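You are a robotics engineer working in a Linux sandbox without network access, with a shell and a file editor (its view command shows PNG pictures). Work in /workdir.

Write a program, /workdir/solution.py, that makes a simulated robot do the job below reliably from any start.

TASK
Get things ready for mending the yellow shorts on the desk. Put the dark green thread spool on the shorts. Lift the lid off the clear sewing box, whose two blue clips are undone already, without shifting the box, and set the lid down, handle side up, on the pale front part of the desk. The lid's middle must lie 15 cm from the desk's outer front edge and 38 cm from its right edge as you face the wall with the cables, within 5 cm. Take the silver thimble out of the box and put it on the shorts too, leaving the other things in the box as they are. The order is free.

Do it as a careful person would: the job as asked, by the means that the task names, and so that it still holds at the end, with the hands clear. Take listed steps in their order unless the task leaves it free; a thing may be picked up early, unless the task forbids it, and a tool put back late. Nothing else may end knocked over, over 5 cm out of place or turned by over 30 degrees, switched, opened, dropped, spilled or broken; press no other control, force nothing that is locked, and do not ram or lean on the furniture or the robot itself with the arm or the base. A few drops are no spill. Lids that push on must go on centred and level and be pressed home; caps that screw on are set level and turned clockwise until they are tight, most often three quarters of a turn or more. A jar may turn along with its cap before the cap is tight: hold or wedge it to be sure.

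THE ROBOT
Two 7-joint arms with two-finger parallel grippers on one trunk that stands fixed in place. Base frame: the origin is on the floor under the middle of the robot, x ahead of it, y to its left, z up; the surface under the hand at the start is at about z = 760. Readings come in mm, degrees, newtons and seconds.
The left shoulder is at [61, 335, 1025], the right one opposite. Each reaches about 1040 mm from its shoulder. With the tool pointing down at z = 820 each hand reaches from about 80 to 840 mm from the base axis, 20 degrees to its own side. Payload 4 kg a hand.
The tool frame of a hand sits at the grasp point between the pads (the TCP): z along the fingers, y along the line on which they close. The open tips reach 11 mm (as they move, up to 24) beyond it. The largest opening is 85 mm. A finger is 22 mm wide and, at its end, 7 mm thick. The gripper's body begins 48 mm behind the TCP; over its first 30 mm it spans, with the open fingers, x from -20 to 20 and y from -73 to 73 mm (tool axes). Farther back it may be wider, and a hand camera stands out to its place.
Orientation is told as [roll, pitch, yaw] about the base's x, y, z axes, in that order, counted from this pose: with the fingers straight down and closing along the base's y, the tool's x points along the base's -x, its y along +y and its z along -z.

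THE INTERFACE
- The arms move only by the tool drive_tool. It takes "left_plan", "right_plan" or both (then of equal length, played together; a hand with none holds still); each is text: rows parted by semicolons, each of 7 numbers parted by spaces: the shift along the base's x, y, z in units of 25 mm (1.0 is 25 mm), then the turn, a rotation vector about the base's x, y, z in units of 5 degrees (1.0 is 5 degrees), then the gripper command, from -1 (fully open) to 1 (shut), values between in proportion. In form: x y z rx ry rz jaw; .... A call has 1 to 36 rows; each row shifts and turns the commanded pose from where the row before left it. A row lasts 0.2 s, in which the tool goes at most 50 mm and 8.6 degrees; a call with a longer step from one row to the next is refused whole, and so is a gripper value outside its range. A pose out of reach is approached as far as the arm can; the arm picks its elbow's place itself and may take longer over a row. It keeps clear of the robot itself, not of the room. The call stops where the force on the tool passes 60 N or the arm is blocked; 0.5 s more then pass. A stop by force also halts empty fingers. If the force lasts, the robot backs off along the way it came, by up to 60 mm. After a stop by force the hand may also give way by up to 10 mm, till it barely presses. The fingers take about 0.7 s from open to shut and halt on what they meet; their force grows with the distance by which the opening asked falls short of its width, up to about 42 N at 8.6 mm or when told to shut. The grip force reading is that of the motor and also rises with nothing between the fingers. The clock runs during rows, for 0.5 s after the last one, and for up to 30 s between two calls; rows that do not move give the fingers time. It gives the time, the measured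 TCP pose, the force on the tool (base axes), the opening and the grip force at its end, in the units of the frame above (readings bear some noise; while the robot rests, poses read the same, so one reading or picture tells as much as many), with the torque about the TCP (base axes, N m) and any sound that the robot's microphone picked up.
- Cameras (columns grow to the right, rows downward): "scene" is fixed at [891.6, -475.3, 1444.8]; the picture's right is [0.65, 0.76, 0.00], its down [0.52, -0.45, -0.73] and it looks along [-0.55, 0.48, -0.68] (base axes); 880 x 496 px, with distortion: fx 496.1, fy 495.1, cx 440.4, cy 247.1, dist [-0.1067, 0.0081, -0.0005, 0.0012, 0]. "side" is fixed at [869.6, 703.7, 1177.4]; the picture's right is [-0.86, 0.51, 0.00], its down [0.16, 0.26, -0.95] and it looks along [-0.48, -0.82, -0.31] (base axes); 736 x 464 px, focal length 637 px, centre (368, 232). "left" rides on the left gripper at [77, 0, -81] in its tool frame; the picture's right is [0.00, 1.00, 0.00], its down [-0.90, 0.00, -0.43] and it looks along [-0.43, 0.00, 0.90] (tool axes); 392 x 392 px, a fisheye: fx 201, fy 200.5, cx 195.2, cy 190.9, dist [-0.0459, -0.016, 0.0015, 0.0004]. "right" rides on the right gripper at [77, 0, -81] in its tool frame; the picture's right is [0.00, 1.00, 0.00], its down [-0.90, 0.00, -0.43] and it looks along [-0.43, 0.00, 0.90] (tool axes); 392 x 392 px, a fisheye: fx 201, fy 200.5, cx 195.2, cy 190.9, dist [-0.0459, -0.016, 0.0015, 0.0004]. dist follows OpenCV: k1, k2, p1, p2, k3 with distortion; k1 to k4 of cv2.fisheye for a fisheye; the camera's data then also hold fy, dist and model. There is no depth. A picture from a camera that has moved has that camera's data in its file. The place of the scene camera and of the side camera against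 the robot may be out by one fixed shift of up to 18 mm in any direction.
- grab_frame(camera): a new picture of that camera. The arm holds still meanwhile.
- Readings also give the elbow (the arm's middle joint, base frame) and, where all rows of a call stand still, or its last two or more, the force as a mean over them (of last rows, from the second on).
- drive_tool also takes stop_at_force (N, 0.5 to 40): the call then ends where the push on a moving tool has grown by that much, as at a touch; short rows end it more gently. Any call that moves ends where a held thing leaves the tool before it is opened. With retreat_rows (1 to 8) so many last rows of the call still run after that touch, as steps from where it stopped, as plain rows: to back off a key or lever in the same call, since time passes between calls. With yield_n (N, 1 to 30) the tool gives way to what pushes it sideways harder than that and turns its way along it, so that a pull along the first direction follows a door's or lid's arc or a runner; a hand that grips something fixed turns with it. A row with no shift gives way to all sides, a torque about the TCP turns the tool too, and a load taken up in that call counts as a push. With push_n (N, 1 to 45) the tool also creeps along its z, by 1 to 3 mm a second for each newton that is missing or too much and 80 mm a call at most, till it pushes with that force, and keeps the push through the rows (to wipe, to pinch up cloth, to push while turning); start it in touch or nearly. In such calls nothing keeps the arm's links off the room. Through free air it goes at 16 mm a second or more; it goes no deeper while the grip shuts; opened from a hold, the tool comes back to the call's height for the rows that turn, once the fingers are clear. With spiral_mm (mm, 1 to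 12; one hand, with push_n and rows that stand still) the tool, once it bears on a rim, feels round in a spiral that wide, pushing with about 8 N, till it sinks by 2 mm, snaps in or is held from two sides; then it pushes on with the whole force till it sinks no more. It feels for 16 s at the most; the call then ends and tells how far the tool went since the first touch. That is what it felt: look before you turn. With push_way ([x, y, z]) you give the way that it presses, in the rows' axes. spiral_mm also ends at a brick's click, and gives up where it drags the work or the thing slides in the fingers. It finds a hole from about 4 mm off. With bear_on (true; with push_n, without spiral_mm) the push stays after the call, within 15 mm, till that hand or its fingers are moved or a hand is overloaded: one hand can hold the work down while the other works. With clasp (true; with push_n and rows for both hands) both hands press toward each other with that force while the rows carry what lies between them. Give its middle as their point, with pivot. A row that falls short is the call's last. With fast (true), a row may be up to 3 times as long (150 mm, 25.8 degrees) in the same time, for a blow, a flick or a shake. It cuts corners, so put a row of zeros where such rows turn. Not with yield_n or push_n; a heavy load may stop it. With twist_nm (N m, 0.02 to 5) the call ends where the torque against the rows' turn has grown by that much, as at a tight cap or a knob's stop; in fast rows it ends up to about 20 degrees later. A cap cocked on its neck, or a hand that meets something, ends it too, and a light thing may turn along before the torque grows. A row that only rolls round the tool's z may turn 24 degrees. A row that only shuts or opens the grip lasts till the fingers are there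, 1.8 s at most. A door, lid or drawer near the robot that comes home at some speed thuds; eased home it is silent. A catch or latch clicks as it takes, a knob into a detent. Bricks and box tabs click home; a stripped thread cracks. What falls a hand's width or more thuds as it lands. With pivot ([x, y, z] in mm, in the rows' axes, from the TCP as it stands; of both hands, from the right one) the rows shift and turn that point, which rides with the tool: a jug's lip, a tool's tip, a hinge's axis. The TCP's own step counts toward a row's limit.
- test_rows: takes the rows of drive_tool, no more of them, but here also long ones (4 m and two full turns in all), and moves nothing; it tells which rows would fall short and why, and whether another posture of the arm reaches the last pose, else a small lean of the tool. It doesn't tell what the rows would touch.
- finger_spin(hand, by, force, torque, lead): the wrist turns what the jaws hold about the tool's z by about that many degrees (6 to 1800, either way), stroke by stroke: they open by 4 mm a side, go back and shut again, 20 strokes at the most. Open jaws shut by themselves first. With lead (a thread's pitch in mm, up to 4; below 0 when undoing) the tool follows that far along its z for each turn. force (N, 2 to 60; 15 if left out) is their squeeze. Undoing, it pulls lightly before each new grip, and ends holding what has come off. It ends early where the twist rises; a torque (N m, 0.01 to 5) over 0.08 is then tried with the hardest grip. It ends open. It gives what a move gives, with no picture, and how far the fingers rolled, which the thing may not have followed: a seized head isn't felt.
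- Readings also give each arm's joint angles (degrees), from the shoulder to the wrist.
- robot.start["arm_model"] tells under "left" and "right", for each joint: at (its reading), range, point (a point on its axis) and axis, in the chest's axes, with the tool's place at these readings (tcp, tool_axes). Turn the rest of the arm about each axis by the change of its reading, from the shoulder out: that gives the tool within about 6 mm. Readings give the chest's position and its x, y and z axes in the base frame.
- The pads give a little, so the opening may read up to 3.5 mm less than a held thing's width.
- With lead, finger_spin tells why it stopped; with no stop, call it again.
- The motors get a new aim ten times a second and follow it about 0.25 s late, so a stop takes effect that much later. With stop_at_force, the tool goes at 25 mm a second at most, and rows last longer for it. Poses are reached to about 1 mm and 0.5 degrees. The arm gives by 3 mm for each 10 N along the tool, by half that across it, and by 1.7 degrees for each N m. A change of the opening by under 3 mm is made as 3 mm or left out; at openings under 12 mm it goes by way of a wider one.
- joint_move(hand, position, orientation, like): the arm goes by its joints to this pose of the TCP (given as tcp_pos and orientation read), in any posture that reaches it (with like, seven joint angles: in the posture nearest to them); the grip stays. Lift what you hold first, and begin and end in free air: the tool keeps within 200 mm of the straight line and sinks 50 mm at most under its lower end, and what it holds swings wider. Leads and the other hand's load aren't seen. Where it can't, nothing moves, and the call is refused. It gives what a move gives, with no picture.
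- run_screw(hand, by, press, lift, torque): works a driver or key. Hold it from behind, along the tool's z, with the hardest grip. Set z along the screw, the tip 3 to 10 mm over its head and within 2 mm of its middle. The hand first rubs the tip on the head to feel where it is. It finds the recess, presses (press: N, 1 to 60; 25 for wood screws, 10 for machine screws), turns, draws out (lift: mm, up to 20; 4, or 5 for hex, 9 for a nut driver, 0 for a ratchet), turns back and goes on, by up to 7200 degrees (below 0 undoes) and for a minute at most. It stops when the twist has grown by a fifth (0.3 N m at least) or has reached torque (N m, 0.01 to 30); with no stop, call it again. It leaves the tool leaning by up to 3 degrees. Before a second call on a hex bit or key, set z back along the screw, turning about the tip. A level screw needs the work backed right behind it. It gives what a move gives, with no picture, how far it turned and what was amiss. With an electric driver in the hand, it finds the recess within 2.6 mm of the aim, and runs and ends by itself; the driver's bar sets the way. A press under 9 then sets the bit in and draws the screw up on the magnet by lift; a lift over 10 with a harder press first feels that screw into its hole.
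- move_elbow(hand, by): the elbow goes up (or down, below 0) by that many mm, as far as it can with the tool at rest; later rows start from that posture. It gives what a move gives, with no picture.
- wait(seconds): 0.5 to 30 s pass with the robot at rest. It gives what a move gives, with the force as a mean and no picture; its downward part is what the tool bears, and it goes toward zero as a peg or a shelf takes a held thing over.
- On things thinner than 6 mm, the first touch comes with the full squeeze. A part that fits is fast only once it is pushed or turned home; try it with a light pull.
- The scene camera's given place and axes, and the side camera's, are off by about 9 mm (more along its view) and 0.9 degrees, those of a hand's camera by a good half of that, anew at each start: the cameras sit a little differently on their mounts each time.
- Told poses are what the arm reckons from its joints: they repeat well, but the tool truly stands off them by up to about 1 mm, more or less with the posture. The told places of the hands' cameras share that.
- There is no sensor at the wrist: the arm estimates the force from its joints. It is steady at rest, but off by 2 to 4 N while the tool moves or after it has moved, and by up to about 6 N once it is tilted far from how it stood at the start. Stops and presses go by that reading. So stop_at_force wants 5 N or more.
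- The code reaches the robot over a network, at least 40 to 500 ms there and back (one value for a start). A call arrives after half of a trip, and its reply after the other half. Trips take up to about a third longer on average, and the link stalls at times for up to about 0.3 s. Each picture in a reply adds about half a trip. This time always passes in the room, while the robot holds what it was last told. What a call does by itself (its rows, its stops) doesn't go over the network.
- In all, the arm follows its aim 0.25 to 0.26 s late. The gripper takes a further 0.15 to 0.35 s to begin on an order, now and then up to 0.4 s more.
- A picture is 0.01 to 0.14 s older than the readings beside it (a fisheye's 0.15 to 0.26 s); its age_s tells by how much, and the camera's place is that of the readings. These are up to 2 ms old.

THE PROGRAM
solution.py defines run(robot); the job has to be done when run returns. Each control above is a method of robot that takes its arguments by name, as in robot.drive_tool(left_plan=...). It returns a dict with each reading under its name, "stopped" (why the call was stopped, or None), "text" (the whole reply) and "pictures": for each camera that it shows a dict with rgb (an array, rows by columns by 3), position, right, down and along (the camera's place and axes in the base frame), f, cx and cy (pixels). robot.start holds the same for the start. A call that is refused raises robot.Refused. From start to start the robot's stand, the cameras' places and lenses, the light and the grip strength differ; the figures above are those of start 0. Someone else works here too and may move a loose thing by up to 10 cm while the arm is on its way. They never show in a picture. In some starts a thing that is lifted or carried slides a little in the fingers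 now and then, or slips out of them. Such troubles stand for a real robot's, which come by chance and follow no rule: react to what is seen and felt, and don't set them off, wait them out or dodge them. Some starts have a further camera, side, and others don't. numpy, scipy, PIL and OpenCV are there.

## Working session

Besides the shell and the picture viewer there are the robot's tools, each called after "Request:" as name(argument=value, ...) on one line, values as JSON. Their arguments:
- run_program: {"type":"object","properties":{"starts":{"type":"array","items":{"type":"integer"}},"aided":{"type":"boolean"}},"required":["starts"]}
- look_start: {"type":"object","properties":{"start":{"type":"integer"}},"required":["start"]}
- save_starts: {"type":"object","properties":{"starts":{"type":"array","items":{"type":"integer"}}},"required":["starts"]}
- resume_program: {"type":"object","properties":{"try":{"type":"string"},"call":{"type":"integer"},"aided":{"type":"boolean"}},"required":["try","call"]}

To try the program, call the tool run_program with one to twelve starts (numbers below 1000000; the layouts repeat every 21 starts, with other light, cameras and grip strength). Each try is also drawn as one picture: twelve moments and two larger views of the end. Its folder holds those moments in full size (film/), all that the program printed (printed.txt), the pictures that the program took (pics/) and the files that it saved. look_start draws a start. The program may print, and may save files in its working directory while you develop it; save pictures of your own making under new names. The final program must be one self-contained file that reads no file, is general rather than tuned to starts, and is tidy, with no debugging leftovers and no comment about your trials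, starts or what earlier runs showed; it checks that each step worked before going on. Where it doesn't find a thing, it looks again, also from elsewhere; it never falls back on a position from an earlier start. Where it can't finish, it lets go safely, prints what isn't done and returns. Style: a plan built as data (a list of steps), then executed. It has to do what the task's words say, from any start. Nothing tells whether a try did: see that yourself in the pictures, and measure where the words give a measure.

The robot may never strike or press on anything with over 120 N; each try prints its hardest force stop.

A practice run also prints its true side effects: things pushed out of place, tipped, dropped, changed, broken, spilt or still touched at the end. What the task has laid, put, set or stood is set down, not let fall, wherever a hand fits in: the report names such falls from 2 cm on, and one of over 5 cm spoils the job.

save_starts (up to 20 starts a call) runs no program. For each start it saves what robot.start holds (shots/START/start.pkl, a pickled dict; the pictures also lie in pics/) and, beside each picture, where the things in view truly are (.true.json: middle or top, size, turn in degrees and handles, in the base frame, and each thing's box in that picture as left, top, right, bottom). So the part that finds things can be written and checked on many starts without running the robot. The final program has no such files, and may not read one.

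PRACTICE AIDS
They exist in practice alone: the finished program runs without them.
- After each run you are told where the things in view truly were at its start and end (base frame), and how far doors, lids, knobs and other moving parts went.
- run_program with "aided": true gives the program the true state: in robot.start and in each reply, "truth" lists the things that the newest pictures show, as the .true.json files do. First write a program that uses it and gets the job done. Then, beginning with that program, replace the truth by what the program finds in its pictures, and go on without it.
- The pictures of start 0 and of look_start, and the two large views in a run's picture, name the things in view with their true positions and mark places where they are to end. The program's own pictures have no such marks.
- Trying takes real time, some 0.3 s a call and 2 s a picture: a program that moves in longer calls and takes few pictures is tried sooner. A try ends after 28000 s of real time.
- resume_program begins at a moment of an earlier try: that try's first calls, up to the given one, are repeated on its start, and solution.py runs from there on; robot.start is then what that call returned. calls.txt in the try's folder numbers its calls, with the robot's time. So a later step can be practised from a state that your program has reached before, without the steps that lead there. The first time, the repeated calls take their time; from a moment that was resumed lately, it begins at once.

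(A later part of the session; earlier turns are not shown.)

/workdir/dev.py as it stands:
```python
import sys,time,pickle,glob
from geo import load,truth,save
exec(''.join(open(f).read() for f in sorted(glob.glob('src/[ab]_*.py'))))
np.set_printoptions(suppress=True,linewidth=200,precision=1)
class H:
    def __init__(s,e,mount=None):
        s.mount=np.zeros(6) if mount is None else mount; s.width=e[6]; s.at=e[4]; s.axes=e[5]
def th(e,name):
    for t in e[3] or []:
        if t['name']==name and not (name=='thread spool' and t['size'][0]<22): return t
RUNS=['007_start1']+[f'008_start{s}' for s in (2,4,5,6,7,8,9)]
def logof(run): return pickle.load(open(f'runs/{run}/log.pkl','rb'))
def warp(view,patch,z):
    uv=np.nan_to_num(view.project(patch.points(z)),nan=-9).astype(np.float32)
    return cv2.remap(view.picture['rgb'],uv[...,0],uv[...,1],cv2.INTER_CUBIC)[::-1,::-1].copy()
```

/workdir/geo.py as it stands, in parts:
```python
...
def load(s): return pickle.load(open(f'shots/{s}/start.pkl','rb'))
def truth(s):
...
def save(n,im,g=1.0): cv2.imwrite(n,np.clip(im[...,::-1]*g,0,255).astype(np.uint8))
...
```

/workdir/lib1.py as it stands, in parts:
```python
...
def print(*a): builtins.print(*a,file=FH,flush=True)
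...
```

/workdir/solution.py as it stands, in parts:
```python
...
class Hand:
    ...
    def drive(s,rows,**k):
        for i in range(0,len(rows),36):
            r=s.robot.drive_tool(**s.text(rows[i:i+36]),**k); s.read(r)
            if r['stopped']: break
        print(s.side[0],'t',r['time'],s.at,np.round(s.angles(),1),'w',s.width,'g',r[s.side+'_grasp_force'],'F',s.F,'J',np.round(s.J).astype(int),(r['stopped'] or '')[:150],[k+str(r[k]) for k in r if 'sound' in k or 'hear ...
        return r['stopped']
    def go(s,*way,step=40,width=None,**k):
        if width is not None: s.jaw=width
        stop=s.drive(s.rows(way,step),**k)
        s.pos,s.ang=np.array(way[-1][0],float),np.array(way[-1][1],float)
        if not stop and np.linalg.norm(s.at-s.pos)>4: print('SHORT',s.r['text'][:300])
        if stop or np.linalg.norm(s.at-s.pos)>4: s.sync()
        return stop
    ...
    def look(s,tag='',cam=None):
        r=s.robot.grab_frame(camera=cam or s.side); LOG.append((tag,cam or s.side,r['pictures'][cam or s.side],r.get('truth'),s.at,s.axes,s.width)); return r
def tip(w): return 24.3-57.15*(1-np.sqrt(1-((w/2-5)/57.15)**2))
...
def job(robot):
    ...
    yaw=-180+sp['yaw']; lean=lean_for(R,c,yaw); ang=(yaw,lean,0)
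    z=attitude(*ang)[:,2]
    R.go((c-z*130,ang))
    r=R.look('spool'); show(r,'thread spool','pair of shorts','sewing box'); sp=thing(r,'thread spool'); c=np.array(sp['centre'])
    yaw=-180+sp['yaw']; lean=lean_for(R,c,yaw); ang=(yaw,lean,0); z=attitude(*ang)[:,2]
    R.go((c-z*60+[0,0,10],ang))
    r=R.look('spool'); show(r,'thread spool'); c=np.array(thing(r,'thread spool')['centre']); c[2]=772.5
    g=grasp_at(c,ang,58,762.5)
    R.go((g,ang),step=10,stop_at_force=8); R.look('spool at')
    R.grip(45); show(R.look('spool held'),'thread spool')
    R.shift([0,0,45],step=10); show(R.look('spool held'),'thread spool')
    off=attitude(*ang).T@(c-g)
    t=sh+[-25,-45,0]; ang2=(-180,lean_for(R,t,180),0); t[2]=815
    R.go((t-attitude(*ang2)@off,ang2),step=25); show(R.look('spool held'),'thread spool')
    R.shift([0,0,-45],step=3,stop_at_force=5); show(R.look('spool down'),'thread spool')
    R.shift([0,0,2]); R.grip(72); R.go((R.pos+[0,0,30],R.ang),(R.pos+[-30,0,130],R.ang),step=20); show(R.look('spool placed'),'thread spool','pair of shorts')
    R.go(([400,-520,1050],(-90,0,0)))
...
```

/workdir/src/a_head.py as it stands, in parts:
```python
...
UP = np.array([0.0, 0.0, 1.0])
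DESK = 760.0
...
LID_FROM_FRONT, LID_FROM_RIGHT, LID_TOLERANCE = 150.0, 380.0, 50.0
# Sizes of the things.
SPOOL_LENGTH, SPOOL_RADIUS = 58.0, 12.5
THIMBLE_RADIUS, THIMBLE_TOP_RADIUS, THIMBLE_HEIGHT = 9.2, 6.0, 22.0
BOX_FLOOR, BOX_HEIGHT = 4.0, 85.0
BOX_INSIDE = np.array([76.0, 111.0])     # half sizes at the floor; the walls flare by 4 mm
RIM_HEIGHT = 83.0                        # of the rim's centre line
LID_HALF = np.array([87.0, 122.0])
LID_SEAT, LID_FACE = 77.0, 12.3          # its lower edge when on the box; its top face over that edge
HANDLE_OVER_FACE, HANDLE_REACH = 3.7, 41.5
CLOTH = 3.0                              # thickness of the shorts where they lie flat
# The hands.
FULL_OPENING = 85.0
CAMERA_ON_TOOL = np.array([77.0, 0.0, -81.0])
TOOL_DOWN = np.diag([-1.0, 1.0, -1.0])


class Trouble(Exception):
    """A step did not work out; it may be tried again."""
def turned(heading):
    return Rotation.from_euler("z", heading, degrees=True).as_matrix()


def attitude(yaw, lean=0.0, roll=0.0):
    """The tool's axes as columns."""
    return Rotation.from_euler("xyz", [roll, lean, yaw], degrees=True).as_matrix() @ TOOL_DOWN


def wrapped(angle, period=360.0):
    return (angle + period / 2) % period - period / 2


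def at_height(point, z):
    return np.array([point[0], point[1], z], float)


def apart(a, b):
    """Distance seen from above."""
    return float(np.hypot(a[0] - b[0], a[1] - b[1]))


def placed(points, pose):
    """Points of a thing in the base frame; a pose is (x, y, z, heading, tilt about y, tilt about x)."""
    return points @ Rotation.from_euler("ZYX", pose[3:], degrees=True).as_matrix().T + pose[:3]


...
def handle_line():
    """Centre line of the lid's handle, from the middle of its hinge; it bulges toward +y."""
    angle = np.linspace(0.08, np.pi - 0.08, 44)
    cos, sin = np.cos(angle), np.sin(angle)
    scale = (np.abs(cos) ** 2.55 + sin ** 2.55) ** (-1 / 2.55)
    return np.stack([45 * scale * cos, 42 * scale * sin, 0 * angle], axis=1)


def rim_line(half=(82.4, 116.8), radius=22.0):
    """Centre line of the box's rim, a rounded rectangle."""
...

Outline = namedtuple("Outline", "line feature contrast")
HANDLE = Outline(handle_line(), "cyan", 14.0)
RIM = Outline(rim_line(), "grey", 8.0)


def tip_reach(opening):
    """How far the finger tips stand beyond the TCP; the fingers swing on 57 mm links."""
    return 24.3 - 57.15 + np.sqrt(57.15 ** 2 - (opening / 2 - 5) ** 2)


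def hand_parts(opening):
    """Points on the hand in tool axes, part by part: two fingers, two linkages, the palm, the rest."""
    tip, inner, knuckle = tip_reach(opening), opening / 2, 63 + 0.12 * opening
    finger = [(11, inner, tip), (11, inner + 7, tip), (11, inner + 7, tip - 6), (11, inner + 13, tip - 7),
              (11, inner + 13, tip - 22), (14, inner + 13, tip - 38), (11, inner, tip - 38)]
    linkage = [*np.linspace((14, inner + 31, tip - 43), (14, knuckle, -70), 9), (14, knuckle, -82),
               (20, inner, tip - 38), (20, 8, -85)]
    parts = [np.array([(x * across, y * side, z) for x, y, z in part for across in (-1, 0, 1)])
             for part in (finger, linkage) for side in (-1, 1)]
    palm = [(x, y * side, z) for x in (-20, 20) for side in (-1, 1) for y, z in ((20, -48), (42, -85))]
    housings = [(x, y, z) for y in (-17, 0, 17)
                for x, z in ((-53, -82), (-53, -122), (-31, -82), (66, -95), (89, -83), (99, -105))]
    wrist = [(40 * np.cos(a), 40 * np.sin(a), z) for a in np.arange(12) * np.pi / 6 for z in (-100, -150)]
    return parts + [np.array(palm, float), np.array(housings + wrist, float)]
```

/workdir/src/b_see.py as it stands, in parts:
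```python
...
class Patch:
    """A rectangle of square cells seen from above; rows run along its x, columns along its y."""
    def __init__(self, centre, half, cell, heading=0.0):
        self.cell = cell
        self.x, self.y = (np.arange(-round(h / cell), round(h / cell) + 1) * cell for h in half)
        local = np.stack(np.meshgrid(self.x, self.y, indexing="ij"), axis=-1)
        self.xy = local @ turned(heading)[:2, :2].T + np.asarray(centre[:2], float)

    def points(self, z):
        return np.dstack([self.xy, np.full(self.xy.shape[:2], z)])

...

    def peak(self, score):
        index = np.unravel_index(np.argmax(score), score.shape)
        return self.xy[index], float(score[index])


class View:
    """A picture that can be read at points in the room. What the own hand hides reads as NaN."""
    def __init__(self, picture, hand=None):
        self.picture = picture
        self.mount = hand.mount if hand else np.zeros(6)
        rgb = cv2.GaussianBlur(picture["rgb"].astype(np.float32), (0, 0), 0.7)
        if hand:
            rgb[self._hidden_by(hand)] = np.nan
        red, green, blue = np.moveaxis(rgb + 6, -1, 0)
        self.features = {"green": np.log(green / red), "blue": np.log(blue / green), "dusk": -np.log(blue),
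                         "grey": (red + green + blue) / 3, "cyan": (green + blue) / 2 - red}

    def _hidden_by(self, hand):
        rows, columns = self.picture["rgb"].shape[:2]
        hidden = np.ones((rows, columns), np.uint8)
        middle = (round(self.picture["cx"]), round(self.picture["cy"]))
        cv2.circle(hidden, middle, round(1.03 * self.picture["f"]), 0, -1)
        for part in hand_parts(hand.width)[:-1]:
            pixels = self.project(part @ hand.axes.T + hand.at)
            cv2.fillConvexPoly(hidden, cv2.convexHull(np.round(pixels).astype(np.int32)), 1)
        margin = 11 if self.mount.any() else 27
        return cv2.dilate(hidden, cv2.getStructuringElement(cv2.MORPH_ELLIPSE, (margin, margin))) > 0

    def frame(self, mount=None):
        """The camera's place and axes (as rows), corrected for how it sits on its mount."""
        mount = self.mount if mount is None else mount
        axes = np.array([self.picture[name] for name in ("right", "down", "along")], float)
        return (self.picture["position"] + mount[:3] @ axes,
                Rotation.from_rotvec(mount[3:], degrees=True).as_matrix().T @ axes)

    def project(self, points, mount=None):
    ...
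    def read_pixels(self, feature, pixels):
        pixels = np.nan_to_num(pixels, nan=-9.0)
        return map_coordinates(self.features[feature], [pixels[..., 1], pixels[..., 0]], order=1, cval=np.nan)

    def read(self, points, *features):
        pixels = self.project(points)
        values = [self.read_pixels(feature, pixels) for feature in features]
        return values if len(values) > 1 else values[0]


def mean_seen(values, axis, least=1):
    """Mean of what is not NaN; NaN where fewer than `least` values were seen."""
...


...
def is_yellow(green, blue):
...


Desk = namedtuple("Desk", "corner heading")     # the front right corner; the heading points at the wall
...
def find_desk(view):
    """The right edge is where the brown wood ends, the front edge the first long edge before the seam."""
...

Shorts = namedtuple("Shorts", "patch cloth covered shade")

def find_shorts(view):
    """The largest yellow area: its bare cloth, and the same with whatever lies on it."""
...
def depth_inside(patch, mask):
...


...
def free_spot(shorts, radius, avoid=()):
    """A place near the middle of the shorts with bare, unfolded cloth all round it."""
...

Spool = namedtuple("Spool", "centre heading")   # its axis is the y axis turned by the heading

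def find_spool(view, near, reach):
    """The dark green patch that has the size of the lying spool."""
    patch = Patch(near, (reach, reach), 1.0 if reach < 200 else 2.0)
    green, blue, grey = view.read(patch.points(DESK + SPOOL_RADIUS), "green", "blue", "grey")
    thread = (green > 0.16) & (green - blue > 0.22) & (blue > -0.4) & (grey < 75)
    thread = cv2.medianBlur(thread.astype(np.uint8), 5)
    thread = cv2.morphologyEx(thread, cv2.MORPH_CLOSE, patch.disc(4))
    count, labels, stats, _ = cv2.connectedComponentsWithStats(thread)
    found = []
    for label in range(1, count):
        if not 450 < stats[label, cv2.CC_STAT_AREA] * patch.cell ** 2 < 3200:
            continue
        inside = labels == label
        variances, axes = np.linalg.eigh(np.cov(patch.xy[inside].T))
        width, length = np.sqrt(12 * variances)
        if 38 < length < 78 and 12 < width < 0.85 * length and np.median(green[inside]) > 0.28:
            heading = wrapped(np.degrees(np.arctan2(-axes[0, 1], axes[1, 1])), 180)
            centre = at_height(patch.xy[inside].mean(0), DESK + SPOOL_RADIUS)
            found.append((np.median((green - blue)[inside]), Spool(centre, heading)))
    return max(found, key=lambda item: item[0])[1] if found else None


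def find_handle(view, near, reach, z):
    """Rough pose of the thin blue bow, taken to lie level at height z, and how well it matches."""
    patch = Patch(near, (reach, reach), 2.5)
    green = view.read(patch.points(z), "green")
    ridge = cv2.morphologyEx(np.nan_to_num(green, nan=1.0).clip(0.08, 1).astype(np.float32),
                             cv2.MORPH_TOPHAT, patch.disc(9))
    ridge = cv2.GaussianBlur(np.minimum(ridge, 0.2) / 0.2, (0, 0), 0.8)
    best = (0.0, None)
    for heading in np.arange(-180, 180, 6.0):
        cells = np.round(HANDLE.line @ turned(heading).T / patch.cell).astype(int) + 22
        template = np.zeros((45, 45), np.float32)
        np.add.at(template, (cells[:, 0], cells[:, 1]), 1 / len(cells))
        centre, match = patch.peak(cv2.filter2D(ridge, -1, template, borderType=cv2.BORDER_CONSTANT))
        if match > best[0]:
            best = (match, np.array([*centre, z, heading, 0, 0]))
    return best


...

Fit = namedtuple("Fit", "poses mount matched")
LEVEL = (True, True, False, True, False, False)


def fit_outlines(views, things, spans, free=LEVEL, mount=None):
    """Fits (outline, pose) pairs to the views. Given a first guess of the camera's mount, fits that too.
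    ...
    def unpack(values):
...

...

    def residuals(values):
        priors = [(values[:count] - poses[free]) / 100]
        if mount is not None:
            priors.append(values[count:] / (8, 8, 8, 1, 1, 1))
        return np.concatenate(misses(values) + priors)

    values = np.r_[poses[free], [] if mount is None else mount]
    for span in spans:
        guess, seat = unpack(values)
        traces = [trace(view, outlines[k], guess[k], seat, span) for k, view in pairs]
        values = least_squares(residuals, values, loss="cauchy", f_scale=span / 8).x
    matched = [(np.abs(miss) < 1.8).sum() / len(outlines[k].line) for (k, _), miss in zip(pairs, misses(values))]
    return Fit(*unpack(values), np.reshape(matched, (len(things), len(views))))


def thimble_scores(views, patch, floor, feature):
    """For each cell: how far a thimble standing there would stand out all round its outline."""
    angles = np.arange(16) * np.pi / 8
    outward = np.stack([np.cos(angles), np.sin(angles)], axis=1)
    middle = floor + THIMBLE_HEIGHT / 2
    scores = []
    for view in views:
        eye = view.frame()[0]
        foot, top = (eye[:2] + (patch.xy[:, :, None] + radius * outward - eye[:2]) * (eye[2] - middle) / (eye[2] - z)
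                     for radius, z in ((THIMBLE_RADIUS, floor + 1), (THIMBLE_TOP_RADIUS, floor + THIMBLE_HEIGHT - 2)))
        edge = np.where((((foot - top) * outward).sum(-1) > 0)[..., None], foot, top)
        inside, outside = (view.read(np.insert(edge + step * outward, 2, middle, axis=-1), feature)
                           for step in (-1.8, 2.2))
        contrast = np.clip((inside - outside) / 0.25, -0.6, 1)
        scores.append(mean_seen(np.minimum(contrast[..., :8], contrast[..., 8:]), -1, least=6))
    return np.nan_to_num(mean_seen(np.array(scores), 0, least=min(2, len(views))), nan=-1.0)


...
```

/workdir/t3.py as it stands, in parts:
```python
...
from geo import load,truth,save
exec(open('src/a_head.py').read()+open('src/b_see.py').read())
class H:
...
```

```bash
cd /workdir && cat > t10.py <<'EOF'
from dev import *
st=load(0)
for s in('left','right'):
    m=st['arm_model'][s]
    print(s,m if not isinstance(m,dict) else {k:(v if k!='joints' else [(j['range'],j['point']) for j in v]) for k,v in m.items()})
class HS:
    def __init__(s,r,side):
        s.mount=np.zeros(6); s.width=r[side+'_width']; s.at=np.array(r[side+'_tcp_pos']); s.axes=attitude(*r[side+'_orientation'][::-1])
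for s in (7,8,10,15,19,26,38,39,0,1,2,3):
    st=load(s); T=truth(s); b=np.array(T['sewing box']['centre'])
    o=str(s)
    for cam in('left','right','scene'):
        v=View(st['pictures'][cam],HS(st,cam) if cam!='scene' else None)
        sp=find_spool(v,(700,0),550)
        if sp:
            p=Patch(sp.centre,(5,14),1,sp.heading)
            o+=' | %s %s %s'%(cam,(sp.centre-b)[:2].round(),[round(float(np.nanmedian(x)),2) for x in v.read(p.points(772),'green','blue','grey')])
    print(o)
ims=[]
for run in RUNS[1:7]:
    L=logof(run); e=[e for e in L if e[0]=='wide'][0]; v=View(e[2],H(e))
    t=time.time(); sh=find_shorts(v); a=free_spot(sh,38); b=free_spot(sh,24,[a]); c=np.array(th(e,'pair of shorts')['centre'])
    print(run,a-c[:2],b-c[:2],sh.patch.xy[sh.covered>0].mean(0)-c[:2],round(time.time()-t,2))
    p=Patch(c,(150,280),1.25); im=np.clip(warp(v,p,763)*1.5,0,255).astype(np.uint8)
    for q,r in((a,38),(b,24)): cv2.circle(im,(int((c[1]+280-q[1])/1.25),int((c[0]+150-q[0])/1.25)),int(r/1.25),(255,0,0),1)
    ims.append(im)
save('v/m.png',np.vstack([np.hstack(ims[:3]),np.hstack(ims[3:])]))
EOF
python3 t10.py
```

```text
left {'at': [6.44, 16.15, -27.06, 76.2, 7.3, 89.33, 147.42], 'range': [[-175.0, 175.0], [-126.0, 126.0], [-175.0, 175.0], [2.0, 145.0], [-175.0, 175.0], [-117.0, 117.0], [-175.0, 175.0]], 'point': [[60.0, 330.0, -128.4], [60.6, 335.3, 0.0], [119.5, 335.1, 202.1], [174.2, 323.2, 405.0], [346.3, 205.4, 403.4], [435.4, 148.1, 402.2], [435.3, 148.0, 234.7]], 'axis': [[0.0, 0.0, -1.0], [0.1122, 0.9937, 0.0], [0.2765, -0.0312, 0.9605], [0.5342, 0.8359, -0.1266], [0.8418, -0.5397, -0.0115], [0.5397, 0.8418, 0.0004], [0.0004, 0.0002, -1.0]], 'slides': [False, False, False, False, False, False, False], 'tcp': [435.4, 148.0, 92.6], 'tool_axes': [[-1.0, 0.0014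, -0.0004], [0.0014, 1.0, 0.0002], [0.0004, 0.0002, -1.0]]}
right {'at': [-37.72, 19.35, -75.01, 89.69, 18.76, 85.3, 141.96], 'range': [[-175.0, 175.0], [-126.0, 126.0], [-175.0, 175.0], [2.0, 145.0], [-175.0, 175.0], [-117.0, 117.0], [-175.0, 175.0]], 'point': [[60.0, -330.0, -128.4], [56.7, -334.3, 0.0], [108.0, -382.0, 198.5], [159.5, -419.8, 399.0], [319.6, -287.0, 384.3], [402.7, -221.8, 375.8], [402.9, -221.6, 208.3]], 'axis': [[0.0, 0.0, 1.0], [0.6119, 0.791, 0.0], [-0.2621, 0.2028, -0.9435], [-0.5627, 0.7622, 0.3201], [-0.7854, -0.6137, 0.0805], [-0.6157, 0.788, -0.0004], [-0.0013, -0.0005, 1.0]], 'slides': [False, False, False, False, False, False, False], 'tcp': [403.0, -221.5, 66.3], 'tool_axes': [[-1.0, 0.0007, -0.0013], [0.0007, 1.0, 0.0005], [0.0013, 0.0005, -1.0]]}
7 | left [ -23. -194.] [0.64, 0.31, 51.26] | scene [ 392. -312.] [0.64, 0.04, 24.27]
8 | left [  6. 152.] [0.55, 0.21, 61.64] | right [ 369. -276.] [0.52, 0.02, 34.71] | scene [ 371. -258.] [0.58, 0.01, 20.85]
10 | left [  8. 148.] [0.54, 0.24, 61.97] | right [ 394. -261.] [0.52, -0.04, 30.66] | scene [ 379. -278.] [0.55, -0.03, 24.01]
15 | left [ 12. 166.] [0.6, 0.27, 73.35] | scene [ 398. -268.] [0.57, 0.09, 24.17]
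19 | left [   1. -180.] [0.69, 0.31, 52.7] | scene [ 397. -243.] [0.56, 0.04, 22.42]
26 | left [  8. 149.] [0.6, 0.25, 68.51] | right [ 380. -273.] [0.57, -0.02, 40.79] | scene [ 374. -259.] [0.54, 0.01, 19.47]
38 | left [ -5. 167.] [0.56, 0.26, 68.15] | right [ 367. -273.] [0.55, 0.03, 41.82] | scene [ 377. -260.] [0.55, 0.02, 28.83]
39 | left [ 16. 156.] [0.58, 0.25, 67.59] | right [ 385. -280.] [0.6, 0.02, 30.61] | scene [ 378. -284.] [0.52, -0.0, 23.28]
0 | right [ 382. -272.] [0.62, 0.07, 45.07] | scene [ 393. -271.] [0.61, 0.11, 18.43]
1 | scene [ 395. -258.] [0.63, 0.08, 26.75]
2 | scene [ 382. -270.] [0.55, 0.02, 24.51]
3 | scene [ 386. -292.] [0.65, -0.03, 29.07]
008_start2 [ 4.1 -1.2] [ -3.9 100.8] [11.8 -3.5] 0.15
008_start4 [-0.6 -1.1] [  5.4 -87.1] [ 8.2 -5. ] 0.11
008_start5 [-2.1 -1.3] [  3.9 -87.3] [ 7.  -4.5] 0.11
008_start6 [-0.5  3.2] [  5.5 -82.8] [8.7 2.1] 0.1
008_start7 [-2.9 -3.1] [-8.9 92.9] [ 6.2 -4.8] 0.1
008_start8 [4.6 3.1] [-5.4 89.1] [13.6 -0.4] 0.09
```

View /workdir/v/m.png

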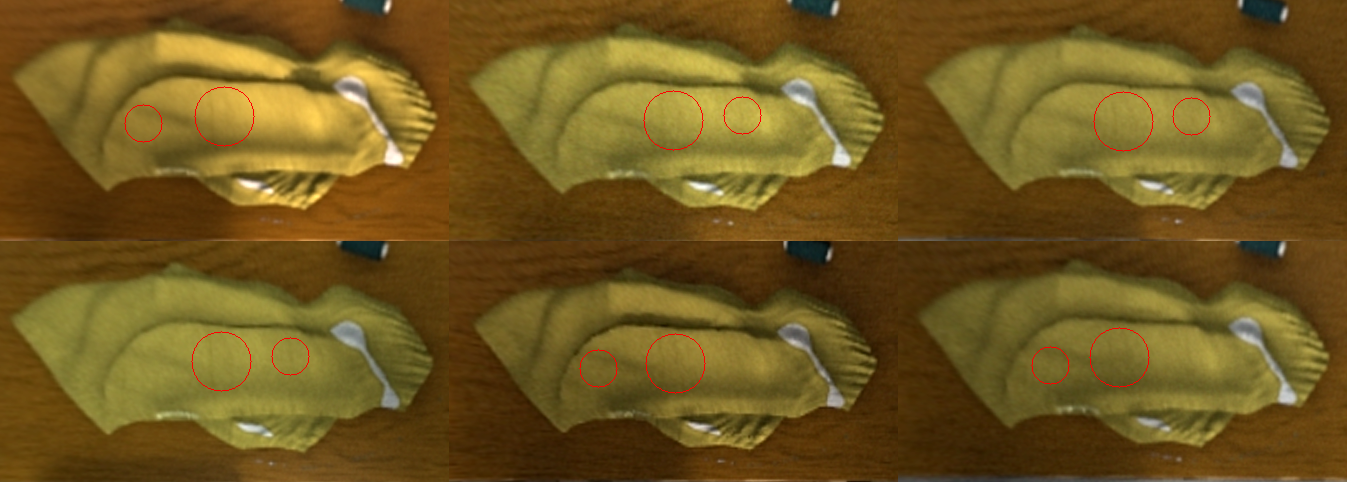

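```bash
cd /workdir && cp -r src src_v0 && python3 - <<'EOF'
import re
a=open('src/a_head.py').read()
a=a.replace('''SPOOL_LENGTH, SPOOL_RADIUS = 58.0, 12.5
THIMBLE_RADIUS, THIMBLE_TOP_RADIUS, THIMBLE_HEIGHT = 9.2, 6.0, 22.0
''','''SPOOL_RADIUS = 12.5
THIMBLE_RADIUS, THIMBLE_HEIGHT = 9.5, 22.0
''')
a=a.replace('''RIM_HEIGHT = 83.0                        # of the rim's centre line
''','''BOX_OUTSIDE = np.array([88.0, 158.0])    # half sizes with the lid and the open clips
RIM_HEIGHT = 83.0                        # of the rim's centre line
''')
a=a.replace('''FULL_OPENING = 85.0
CAMERA_ON_TOOL = np.array([77.0, 0.0, -81.0])
''','''FULL_OPENING = 85.0
WRIST_TO_TCP = 310.0
CAMERA_ON_TOOL = np.array([77.0, 0.0, -81.0])
CLEAR_SIGHT = np.array([-0.3, 0.0, 0.954])      # from the camera, past the fingers
TRAVEL_HEIGHT = DESK + 145.0
''')
a=a.replace('''Outline = namedtuple("Outline", "line feature contrast")
HANDLE = Outline(handle_line(), "cyan", 14.0)
RIM = Outline(rim_line(), "grey", 8.0)
''','''Outline = namedtuple("Outline", "line radius feature contrast")
HANDLE = Outline(handle_line(), 4.0, "cyan", 14.0)
RIM = Outline(rim_line(), 2.5, "grey", 8.0)
''')
a=a.replace('''((-53, -82), (-53, -122), (-31, -82), (66, -95), (89, -83), (99, -105))]''','''((-53, -82), (-53, -102), (-53, -122), (-31, -82), (66, -95), (89, -83), (99, -105))]''')
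a=a.rstrip('\n')+'''


def seen_from_box(points, box):
    return (points - at_height(box, DESK)) @ turned(box[3])


def is_in_box(point, box):
    return box is not None and (np.abs(seen_from_box(point, box)[:2]) < BOX_INSIDE + 4).all()


def gap_to_box(points, box, inside):
    """Least distance of the points from the walls of the box, which they are to be inside or outside of."""
    local = seen_from_box(points, box)
    if inside:
        flare = 4 * np.clip(local[:, 2:] / BOX_HEIGHT, 0, 1)
        past = np.abs(local[:, :2]) - (BOX_INSIDE + flare - 18)
        gap = 18 - np.linalg.norm(np.maximum(past, 0), axis=1) - np.minimum(past.max(1), 0)
    else:
        gap = (np.abs(local[:, :2]) - BOX_OUTSIDE).max(1)
    over = local[:, 2] - BOX_HEIGHT
    return np.where(over > 0, np.hypot(np.maximum(gap, 0), over), gap).min()


'''
open('src/a_head.py','w').write(a)

b=open('src/b_see.py').read()
b=b.replace('''        self.cell = cell
        self.x, self.y''','''        self.centre, self.cell, self.axes = np.asarray(centre[:2], float), cell, turned(heading)[:2, :2]
        self.x, self.y''')
b=b.replace('''        local = np.stack(np.meshgrid(self.x, self.y, indexing="ij"), axis=-1)
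        self.xy = local @ turned(heading)[:2, :2].T + np.asarray(centre[:2], float)
''','''        self.xy = np.stack(np.meshgrid(self.x, self.y, indexing="ij"), axis=-1) @ self.axes.T + self.centre
''')
b=b.replace('''    def peak(self, score):''','''    def depth_inside(self, mask):
        return cv2.distanceTransform(mask.astype(np.uint8), cv2.DIST_L2, 5) * self.cell

    def sample(self, values, points, beyond):
        cells = ((np.atleast_2d(points)[:, :2] - self.centre) @ self.axes - (self.x[0], self.y[0])) / self.cell
        return map_coordinates(values, cells.T, order=1, cval=beyond)

    def peak(self, score):''')
b=b.replace('''        self.features = {"green": np.log(green / red), "blue": np.log(blue / green), "dusk": -np.log(blue),''','''        self.features = {"green": np.log(green / red), "blue": np.log(blue / green), "sheen": np.log(blue + 19),''')
i=b.index('Shorts = namedtuple'); j=b.index('Spool = namedtuple')
b=b[:i]+'''Shorts = namedtuple("Shorts", "middle patch bare covered shade")


def find_shorts(view):
    """The largest yellow area: how far each cell is inside its bare cloth, and inside its outline."""
    patch = Patch(view.frame()[0], (450, 550), 2)
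    green, blue, grey = view.read(patch.points(DESK + CLOTH), "green", "blue", "grey")
    yellow = cv2.medianBlur(is_yellow(green, blue).astype(np.uint8), 5)
    yellow = cv2.morphologyEx(yellow, cv2.MORPH_CLOSE, patch.disc(5))
    outlines = cv2.findContours(yellow, cv2.RETR_EXTERNAL, cv2.CHAIN_APPROX_NONE)[0]
    outline = max(outlines, key=cv2.contourArea, default=None)
    if outline is None or cv2.contourArea(outline) * patch.cell ** 2 < 20000:
        return None
    covered = cv2.drawContours(np.zeros_like(yellow), [outline], -1, 1, -1)
    shade = np.nan_to_num(np.log(grey), nan=np.nanmean(np.log(grey))).astype(np.float32)
    return Shorts(at_height(patch.xy[covered > 0].mean(0), DESK + CLOTH), patch,
                  patch.depth_inside(covered & yellow), patch.depth_inside(covered), shade)


def lies_on(shorts, point, margin):
    return shorts.patch.sample(shorts.covered, point, 0)[0] > margin


def free_spot(shorts, radius, near, avoid):
    """A place on the shorts with bare, unfolded cloth all round it, well away from the point to avoid."""
    patch = shorts.patch
    creases = np.hypot(*np.gradient(cv2.GaussianBlur(shorts.shade, (0, 0), 2.5 / patch.cell), patch.cell))
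    disc = patch.disc(radius).astype(np.float32)
    folded = np.sqrt(cv2.filter2D(creases ** 2, -1, disc / disc.sum()).clip(0))
    score = np.minimum(shorts.bare, radius + 20) - 2500 * folded - 0.2 * np.linalg.norm(patch.xy - near[:2], axis=-1)
    if avoid is not None:
        score -= 2 * np.maximum(0, 85 - np.linalg.norm(patch.xy - avoid[:2], axis=-1))
    spot, best = patch.peak(np.where(shorts.bare > radius, score, -np.inf))
    if not np.isfinite(best):
        raise Trouble("there is no free place on the shorts")
    return at_height(spot, DESK + CLOTH)


'''+b[j:]
b=b.replace('''        if 38 < length < 78 and 12 < width < 0.85 * length and np.median(green[inside]) > 0.28:
''','''        tint = np.median(green[inside]) - 2 * max(np.median(blue[inside]), 0)
        if 38 < length < 78 and 12 < width < 0.85 * length and tint > 0.2:
''')
b=b.replace('''found.append((np.median((green - blue)[inside]), Spool(centre, heading)))''','''found.append((tint, Spool(centre, heading)))''')
i=b.index('def find_handle'); j=b.index('Fit = namedtuple')
b=b[:i]+'''def find_handle(view, near, reach, heights):
    """Rough pose of the thin blue bow, taken to lie level at one of the heights."""
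    patch = Patch(near, (reach, reach), 2.5)
    best, pose = 0.55, None
    for z in heights:
        green = np.nan_to_num(view.read(patch.points(z), "green"), nan=1.0).clip(0.08, 1).astype(np.float32)
        ridge = cv2.morphologyEx(green, cv2.MORPH_TOPHAT, patch.disc(9))
        ridge = cv2.GaussianBlur(np.minimum(ridge, 0.2) / 0.2, (0, 0), 0.8)
        for heading in np.arange(-180, 180, 6.0):
            cells = np.round(HANDLE.line @ turned(heading).T / patch.cell).astype(int) + 22
            template = np.zeros((45, 45), np.float32)
            np.add.at(template, (cells[:, 0], cells[:, 1]), 1 / len(cells))
            centre, match = patch.peak(cv2.filter2D(ridge, -1, template, borderType=cv2.BORDER_CONSTANT))
            if match > best:
                best, pose = match, np.array([*centre, z, heading, 0, 0])
    return pose


def handle_sag(view, gripped, heading):
    """How far the hinge of the held handle hangs below the point where it is gripped."""
    angles = np.arange(-6, 76, 3)
    line = HANDLE.line - (0, HANDLE_REACH, 0)
    blueness = [mean_seen(view.read(placed(line, [*gripped, heading, 0, angle]), "green"), 0) for angle in angles]
    return HANDLE_REACH * np.sin(np.radians(angles[np.argmax(np.nan_to_num(blueness))]))


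def trace(view, outline, pose, mount, slack):
    """Across each point of the expected line: the pixel where the real line runs, and that direction."""
    pixels = view.project(placed(outline.line, pose), mount)
    across = np.gradient(pixels, axis=0)[:, ::-1] * (-1, 1)
    across /= np.linalg.norm(across, axis=1, keepdims=True) + 1e-9
    span = slack + view.picture["f"] * outline.radius / np.linalg.norm(pose[:3] - view.frame()[0])
    steps = np.arange(-round(2 * span), round(2 * span) + 1) / 2
    profile = view.read_pixels(outline.feature, pixels[:, None] + steps[:, None] * across[:, None])
    seen = np.isfinite(profile).all(1)
    profile = np.nan_to_num(profile)
    ground, crest = np.maximum(profile[:, :3].mean(1), profile[:, -3:].mean(1)), profile.max(1)
    weight = np.maximum(profile - (ground + crest)[:, None] / 2, 0) + 1e-9
    offset = weight @ steps / weight.sum(1)
    return pixels + offset[:, None] * across, across, seen & (crest - ground > outline.contrast)


'''+b[j:]
b=b.replace('''LEVEL = (True, True, False, True, False, False)


def fit_outlines(views, things, spans, free=LEVEL, mount=None):''','''LEVEL, ANY_WAY = (True, True, False, True, False, False), (True,) * 6


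def fit_outlines(views, things, free=LEVEL, mount=None, slacks=(12, 8, 5, 4)):''')
b=b.replace('''    for span in spans:
        guess, seat = unpack(values)
        traces = [trace(view, outlines[k], guess[k], seat, span) for k, view in pairs]
        values = least_squares(residuals, values, loss="cauchy", f_scale=span / 8).x
''','''    for slack in slacks:
        guess, seat = unpack(values)
        traces = [trace(view, outlines[k], guess[k], seat, slack) for k, view in pairs]
        values = least_squares(residuals, values, loss="cauchy", f_scale=slack / 5).x
''')
b=b.replace('''priors = [(values[:count] - poses[free]) / 100]''','''priors = [(values[:count] - poses[free]) / 30]''')
i=b.index('def thimble_scores')
b=b[:i]+'''def glints(view, patch):
    """From 0 to 1 for each cell: how sharply the picture changes there, at half a thimble's height."""
    sheen = view.read(patch.points(DESK + CLOTH + THIMBLE_HEIGHT / 2), "sheen").astype(np.float32)
    slope = np.hypot(*np.gradient(cv2.GaussianBlur(sheen, (0, 0), 0.9 / patch.cell), patch.cell))
    return np.clip(slope / 0.035 - 0.25, 0, 1)


def find_thimble(views, patch, allowed=True):
    """How well the best small island of sharp edges matches, and its place.

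    Glare moves from view to view, so only edges that the views share are counted.
    """
    edges = np.sort([glints(view, patch) for view in views], axis=0)
    shared = np.nan_to_num(mean_seen(edges[:-1], 0, least=len(views) - 1))
    offsets = np.arange(-20, 20.1, patch.cell)
    radius = np.hypot(*np.meshgrid(offsets, offsets))
    disc, ring = (mask / mask.sum() for mask in (radius < THIMBLE_RADIUS, (radius > 14) & (radius < 20)))
    score = cv2.filter2D(shared, -1, disc) - 2 * cv2.filter2D(np.nan_to_num(edges[0]), -1, ring)
    centre, match = patch.peak(np.where(allowed, score, -1))
    for _ in range(4):
        weight = shared * (np.linalg.norm(patch.xy - centre, axis=-1) < 14) + 1e-12
        centre = np.average(patch.xy.reshape(-1, 2), axis=0, weights=weight.ravel())
    return match, centre


Clutter = namedtuple("Clutter", "patch gap")


def find_clutter(views, thimble):
    """How far each place round the thimble is from anything that has not the colour of the ground."""
    patch = Patch(thimble, (70, 70), 1.0)
    radius = np.linalg.norm(patch.xy - thimble[:2], axis=-1)
    votes = []
    for view in views:
        colour = np.dstack(view.read(patch.points(thimble[2] + 10), "green", "blue", "sheen"))
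        change = colour - np.nanmedian(colour[(radius > 14) & (radius < 22)], axis=0)
        votes.append((np.abs(change[..., :2]) > (0.16, 0.3)).any(-1) | (change[..., 2] < -0.45))
    things = cv2.medianBlur(((np.mean(votes, 0) > 0.8) & (radius > 14)).astype(np.uint8), 5)
    return Clutter(patch, patch.depth_inside(1 - things))


'''
open('src/b_see.py','w').write(b)
EOF
cat > src/c_hand.py <<'EOF'
# ---------------------------------------------------------------------------------------- moving

class Pose(namedtuple("Pose", "position angles")):
    """The TCP's position and the hand's (yaw, lean, roll)."""

    @property
    def axes(self):
        return attitude(*self.angles)

    def raised(self, by):
        return Pose(self.position + by * UP, self.angles)

    def at_least(self, z):
        return self.raised(max(0.0, z - self.position[2]))

    def toward(self, other, share):
        change = wrapped(np.subtract(other.angles, self.angles))
        return Pose(self.position + share * (other.position - self.position), self.angles + share * change)


# The opening on the way in, the thing's width, the opening asked to hold it, and the widths that mean it is held.
Grip = namedtuple("Grip", "thing wide width squeeze held")
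SPOOL_BY_ENDS = Grip("spool", 85.0, 58.0, 45.0, (52.0, 64.0))
SPOOL_BY_SIDES = Grip("spool", 50.0, 25.0, 13.0, (18.0, 29.0))
LID_BY_HANDLE = Grip("lid", 22.0, 8.0, 0.0, (4.0, 12.0))
THIMBLE_NARROWLY = Grip("thimble", 31.0, 18.0, 8.0, (11.5, 25.0))
THIMBLE_WIDELY = THIMBLE_NARROWLY._replace(wide=42.0)


class Hand:
    """One arm with its gripper and its camera."""

    def __init__(self, robot, side):
        self.robot, self.side, self.sign = robot, side, 1 if side == "left" else -1
        self.shoulder = np.array([61.0, 335.0 * self.sign, 1025.0])
        self.mount = np.zeros(6)
        self.opening = FULL_OPENING
        self.partner = self.grip = self.taken_at = None
        self._note(robot.start)

    def _note(self, reply):
        self.pose = Pose(np.array(reply[self.side + "_tcp_pos"]), np.array(reply[self.side + "_orientation"][::-1]))
        self.width = reply[self.side + "_width"]
        self.parked = False

    def _call(self, control, **arguments):
        try:
            return getattr(self.robot, control)(**arguments)
        except self.robot.Refused as refusal:
            raise Trouble(f"the {self.side} arm refused: {refusal}") from refusal

    def look(self):
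        return View(self._call("grab_frame", camera=self.side)["pictures"][self.side], self)

    # What the arm can do.

    def easy_yaw(self, point):
        """The yaw at which the last joint is in the middle of its range."""
        return 180 + np.degrees(np.arctan2(point[1] - self.shoulder[1], point[0] - self.shoulder[0]))

    def twist(self, pose):
        return wrapped(pose.angles[0] - self.easy_yaw(pose.position))

    def strain(self, pose):
        """How awkward the pose, and coming down to it, is for the arm; infinite if it is out of reach."""
        wrist = pose.position - WRIST_TO_TCP * pose.axes[:, 2] - self.shoulder
        rise = max(0.0, TRAVEL_HEIGHT - pose.position[2])
        far = max(np.linalg.norm(wrist), np.linalg.norm(wrist + rise * UP))
        near, twist = np.hypot(wrist[0], wrist[1]), abs(self.twist(pose))
        if far > 728 or near < 250 or wrist[0] < 120 or twist > 115:
            return np.inf
        return twist / 12 + max(0, far - 660) / 5 + max(0, 340 - near) / 8

    # Plain moves.

    def _rows(self, poses, step):
        """Rows for straight moves that start and end gently and never turn the wrist through its stop."""
        rows, last = [], self.pose
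        for pose in poses:
            start, shift = last, pose.position - last.position
            turn = wrapped(np.subtract(pose.angles, start.angles))
            turn[0] = (self.easy_yaw(pose.position) + self.twist(pose)
                       - self.easy_yaw(start.position) - self.twist(start))
            count = int(max(1, np.ceil(np.linalg.norm(shift) / step), np.ceil(np.abs(turn).sum() / 8)))
            paces = np.ones(count) if count < 3 else np.r_[0.35, 0.75, np.ones(count - 2), 0.75, 0.35]
            for share in np.cumsum(paces) / paces.sum():
                now = Pose(start.position + share * shift, start.angles + share * turn)
                spin = Rotation.from_matrix(now.axes @ last.axes.T).as_rotvec(degrees=True)
                rows.append([*(now.position - last.position) / 25, *spin / 5])
                last = now
        return rows + [[0] * 6]

    def _drive(self, rows, **options):
        jaw = 1 - 2 * self.opening / FULL_OPENING
        for first in range(0, len(rows), 36):
            plan = "; ".join(" ".join(f"{value:.4f}" for value in (*row, jaw)) for row in rows[first:first + 36])
            reply = self._call("drive_tool", **{self.side + "_plan": plan}, **options)
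            self._note(reply)
            if reply["stopped"]:
                return True
        return False

    def _is_at(self, pose):
        return (np.linalg.norm(self.pose.position - pose.position) < 5
                and Rotation.from_matrix(self.pose.axes @ pose.axes.T).magnitude() < np.radians(3))

    def move(self, *poses, step=40.0, force=None):
        """Goes through the poses, `step` mm a row. Given a force, tells whether a touch ended the move."""
        stopped = self._drive(self._rows(poses, step), **({"stop_at_force": force} if force else {}))
        if self.grip and self.width < self.grip.held[0]:
            thing, self.grip = self.grip.thing, None
            raise Trouble(f"the {thing} has slipped out of the fingers")
        if not (stopped and force) and not self._is_at(poses[-1]):
            raise Trouble(f"the {self.side} hand did not get where it was sent")
        return stopped

    def feel_down(self, pose, step=4.0):
        """Creeps down to the pose. The force reading wanders, so an early touch has to repeat itself."""
        force, before = 6.0, np.inf
        while self.move(pose, step=step, force=force):
            z = self.pose.position[2]
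            if z < pose.position[2] + 5 or z > before - 2.5:
                return True
            force, before = 9.0, z
        return False

    def set_opening(self, opening):
        self.opening = min(opening, FULL_OPENING)
        self._drive([[0] * 6])

    def rise(self, z=TRAVEL_HEIGHT):
        if self.pose.position[2] < z - 5:
            self.move(self.pose.at_least(z), step=25)

    def swing(self, pose):
        """Goes by its joints, high above the desk, into the plain posture with the elbow up."""
        outward = self.sign * (self.easy_yaw(pose.position) - 180)
        yaw, lean, roll = map(float, wrapped(np.array(pose.angles, float)))
        like = [-outward, 20, 0, 90, 0, 70, -self.sign * self.twist(pose)]
        self._note(self._call("joint_move", hand=self.side, position=pose.position.tolist(),
                              orientation=[roll, lean, yaw], like=list(map(float, like))))
        if not self._is_at(pose):
            raise Trouble(f"the {self.side} arm did not swing to where it was sent")

    def park(self):
        if not self.parked:
            position = np.array([430.0, 470.0 * self.sign, 1080.0])
            pose = Pose(position, (self.easy_yaw(position), 0, 0))
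            self.travel(pose, alone=False)
            self.swing(pose)
            self.parked = True

    def travel(self, pose, opening=FULL_OPENING, alone=True):
        """Takes the empty hand up, over everything on the desk and down to the pose."""
        if alone:
            self.partner.park()
        self.rise()
        self.opening = opening
        above = pose.at_least(TRAVEL_HEIGHT)
        try:
            self.move(above)
        except Trouble:
            self.swing(pose.at_least(TRAVEL_HEIGHT + 55))
        if not self._is_at(pose):
            self.move(pose, step=25)

    # Handling things.

    def take(self, grip):
        self.set_opening(grip.squeeze)
        if not grip.held[0] < self.width < grip.held[1]:
            self.set_opening(grip.wide)
            raise Trouble(f"the fingers did not get hold of the {grip.thing}")
        self.grip, self.taken_at = grip, self.pose

    def set_down(self, pose, level, margin=15.0):
        """Carries the load with the TCP at that level, feels the last `margin` mm down and lets go."""
        self.move(self.pose.at_least(level), step=12)
        self.move(pose.at_least(level), step=20)
        self.move(pose.raised(margin), step=15)
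        if self.feel_down(pose, step=3):
            self.move(self.pose.raised(0.8))
        self.grip = None
        self.set_opening(self.width + 13)
        self.move(self.pose.raised(35), step=10)

    def let_go(self):
        """Puts back what the hand still holds and takes it up, clear of everything."""
        if self.grip:
            self.set_down(self.taken_at, TRAVEL_HEIGHT + 20, margin=45)
        self.rise()


EOF
cat > src/d_job.py <<'EOF'
# ---------------------------------------------------------------------------------------- looking about

LOOKOUTS = [(620, 0), (400, 200), (400, -200), (800, -200), (750, 300)]
HANDLE_ON_DESK = DESK + LID_FACE + HANDLE_OVER_FACE
HANDLE_ON_BOX = HANDLE_ON_DESK + LID_SEAT


class Job:
    """The two hands and all that has been found out so far."""

    def __init__(self, robot):
        self.left, self.right = self.hands = Hand(robot, "left"), Hand(robot, "right")
        self.left.partner, self.right.partner = self.right, self.left
        by_name = {hand.side: hand for hand in self.hands}
        self.first_views = [View(picture, by_name.get(name)) for name, picture in robot.start["pictures"].items()]
        self.desk = self.shorts = self.spool = self.box = self.lid = self.thimble = self.clutter = None

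    def look_at(self, point, distance, turn=0.0, hand=None):
        """A view of the point from that distance, the hand being turned so far from its easiest yaw."""
        options = []
        for one, lean, roll in itertools.product([hand] if hand else self.hands, range(-20, 56, 5), range(-35, 36, 5)):
            angles = (one.easy_yaw(point) + turn, lean, roll)
            pose = Pose(point[:3] - attitude(*angles) @ (CAMERA_ON_TOOL + distance * CLEAR_SIGHT), angles)
            pose = pose.at_least(TRAVEL_HEIGHT)
            options.append((one.strain(pose) + np.hypot(lean, roll) / 2 + 6 * one.parked, one, pose))
        cost, hand, pose = min(options, key=lambda option: option[0])
        if np.isinf(cost):
            return None
        hand.travel(pose)
        return hand.look()

    def look_round(self, point, distance, turns=(-85, 0, 85), hand=None):
        """Views of the point from several sides."""
        views = [view for view in (self.look_at(point, distance, turn, hand) for turn in turns) if view]
        if len(views) < 2:
            raise Trouble("that place cannot be seen from two sides")
        return views

    def search(self, thing, finder, near, distance):
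        """Looks where the thing should be, from side after side, and then all over the desk."""
        tries = [(near, distance, turn) for turn in (0, -60, 60) if near is not None]
        tries += [(at_height(point, DESK), 400, 0) for point in LOOKOUTS]
        for point, distance, turn in tries:
            view = self.look_at(point, distance, turn)
            found = finder(view, point) if view else None
            if found is not None:
                return found
        raise Trouble(f"the {thing} cannot be found")

    def at_first_sight(self, finder):
        return next((found for found in map(finder, self.first_views) if found is not None), None)


def see_shorts(job):
    hint = job.shorts or job.at_first_sight(find_shorts)
    near = hint.middle if hint else None
    for _ in range(3):
        job.shorts = job.search("shorts", lambda view, _: find_shorts(view), near, 350)
        if near is not None and apart(job.shorts.middle, near) < 70:
            return
        near = job.shorts.middle


def see_spool(job):
    hint = job.spool or job.at_first_sight(lambda view: find_spool(view, LOOKOUTS[0], 550))
    job.spool = job.search("spool", lambda view, near: find_spool(view, near, 350), hint and hint.centre, 300)


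def spot_lid(job, heights):
    hint = job.lid
    if hint is None:
        hint = job.at_first_sight(lambda view: find_handle(view, LOOKOUTS[0], 500, heights))
    job.lid = job.search("lid", lambda view, near: find_handle(view, near, 300, heights), hint, 260)


def see_lid(job):
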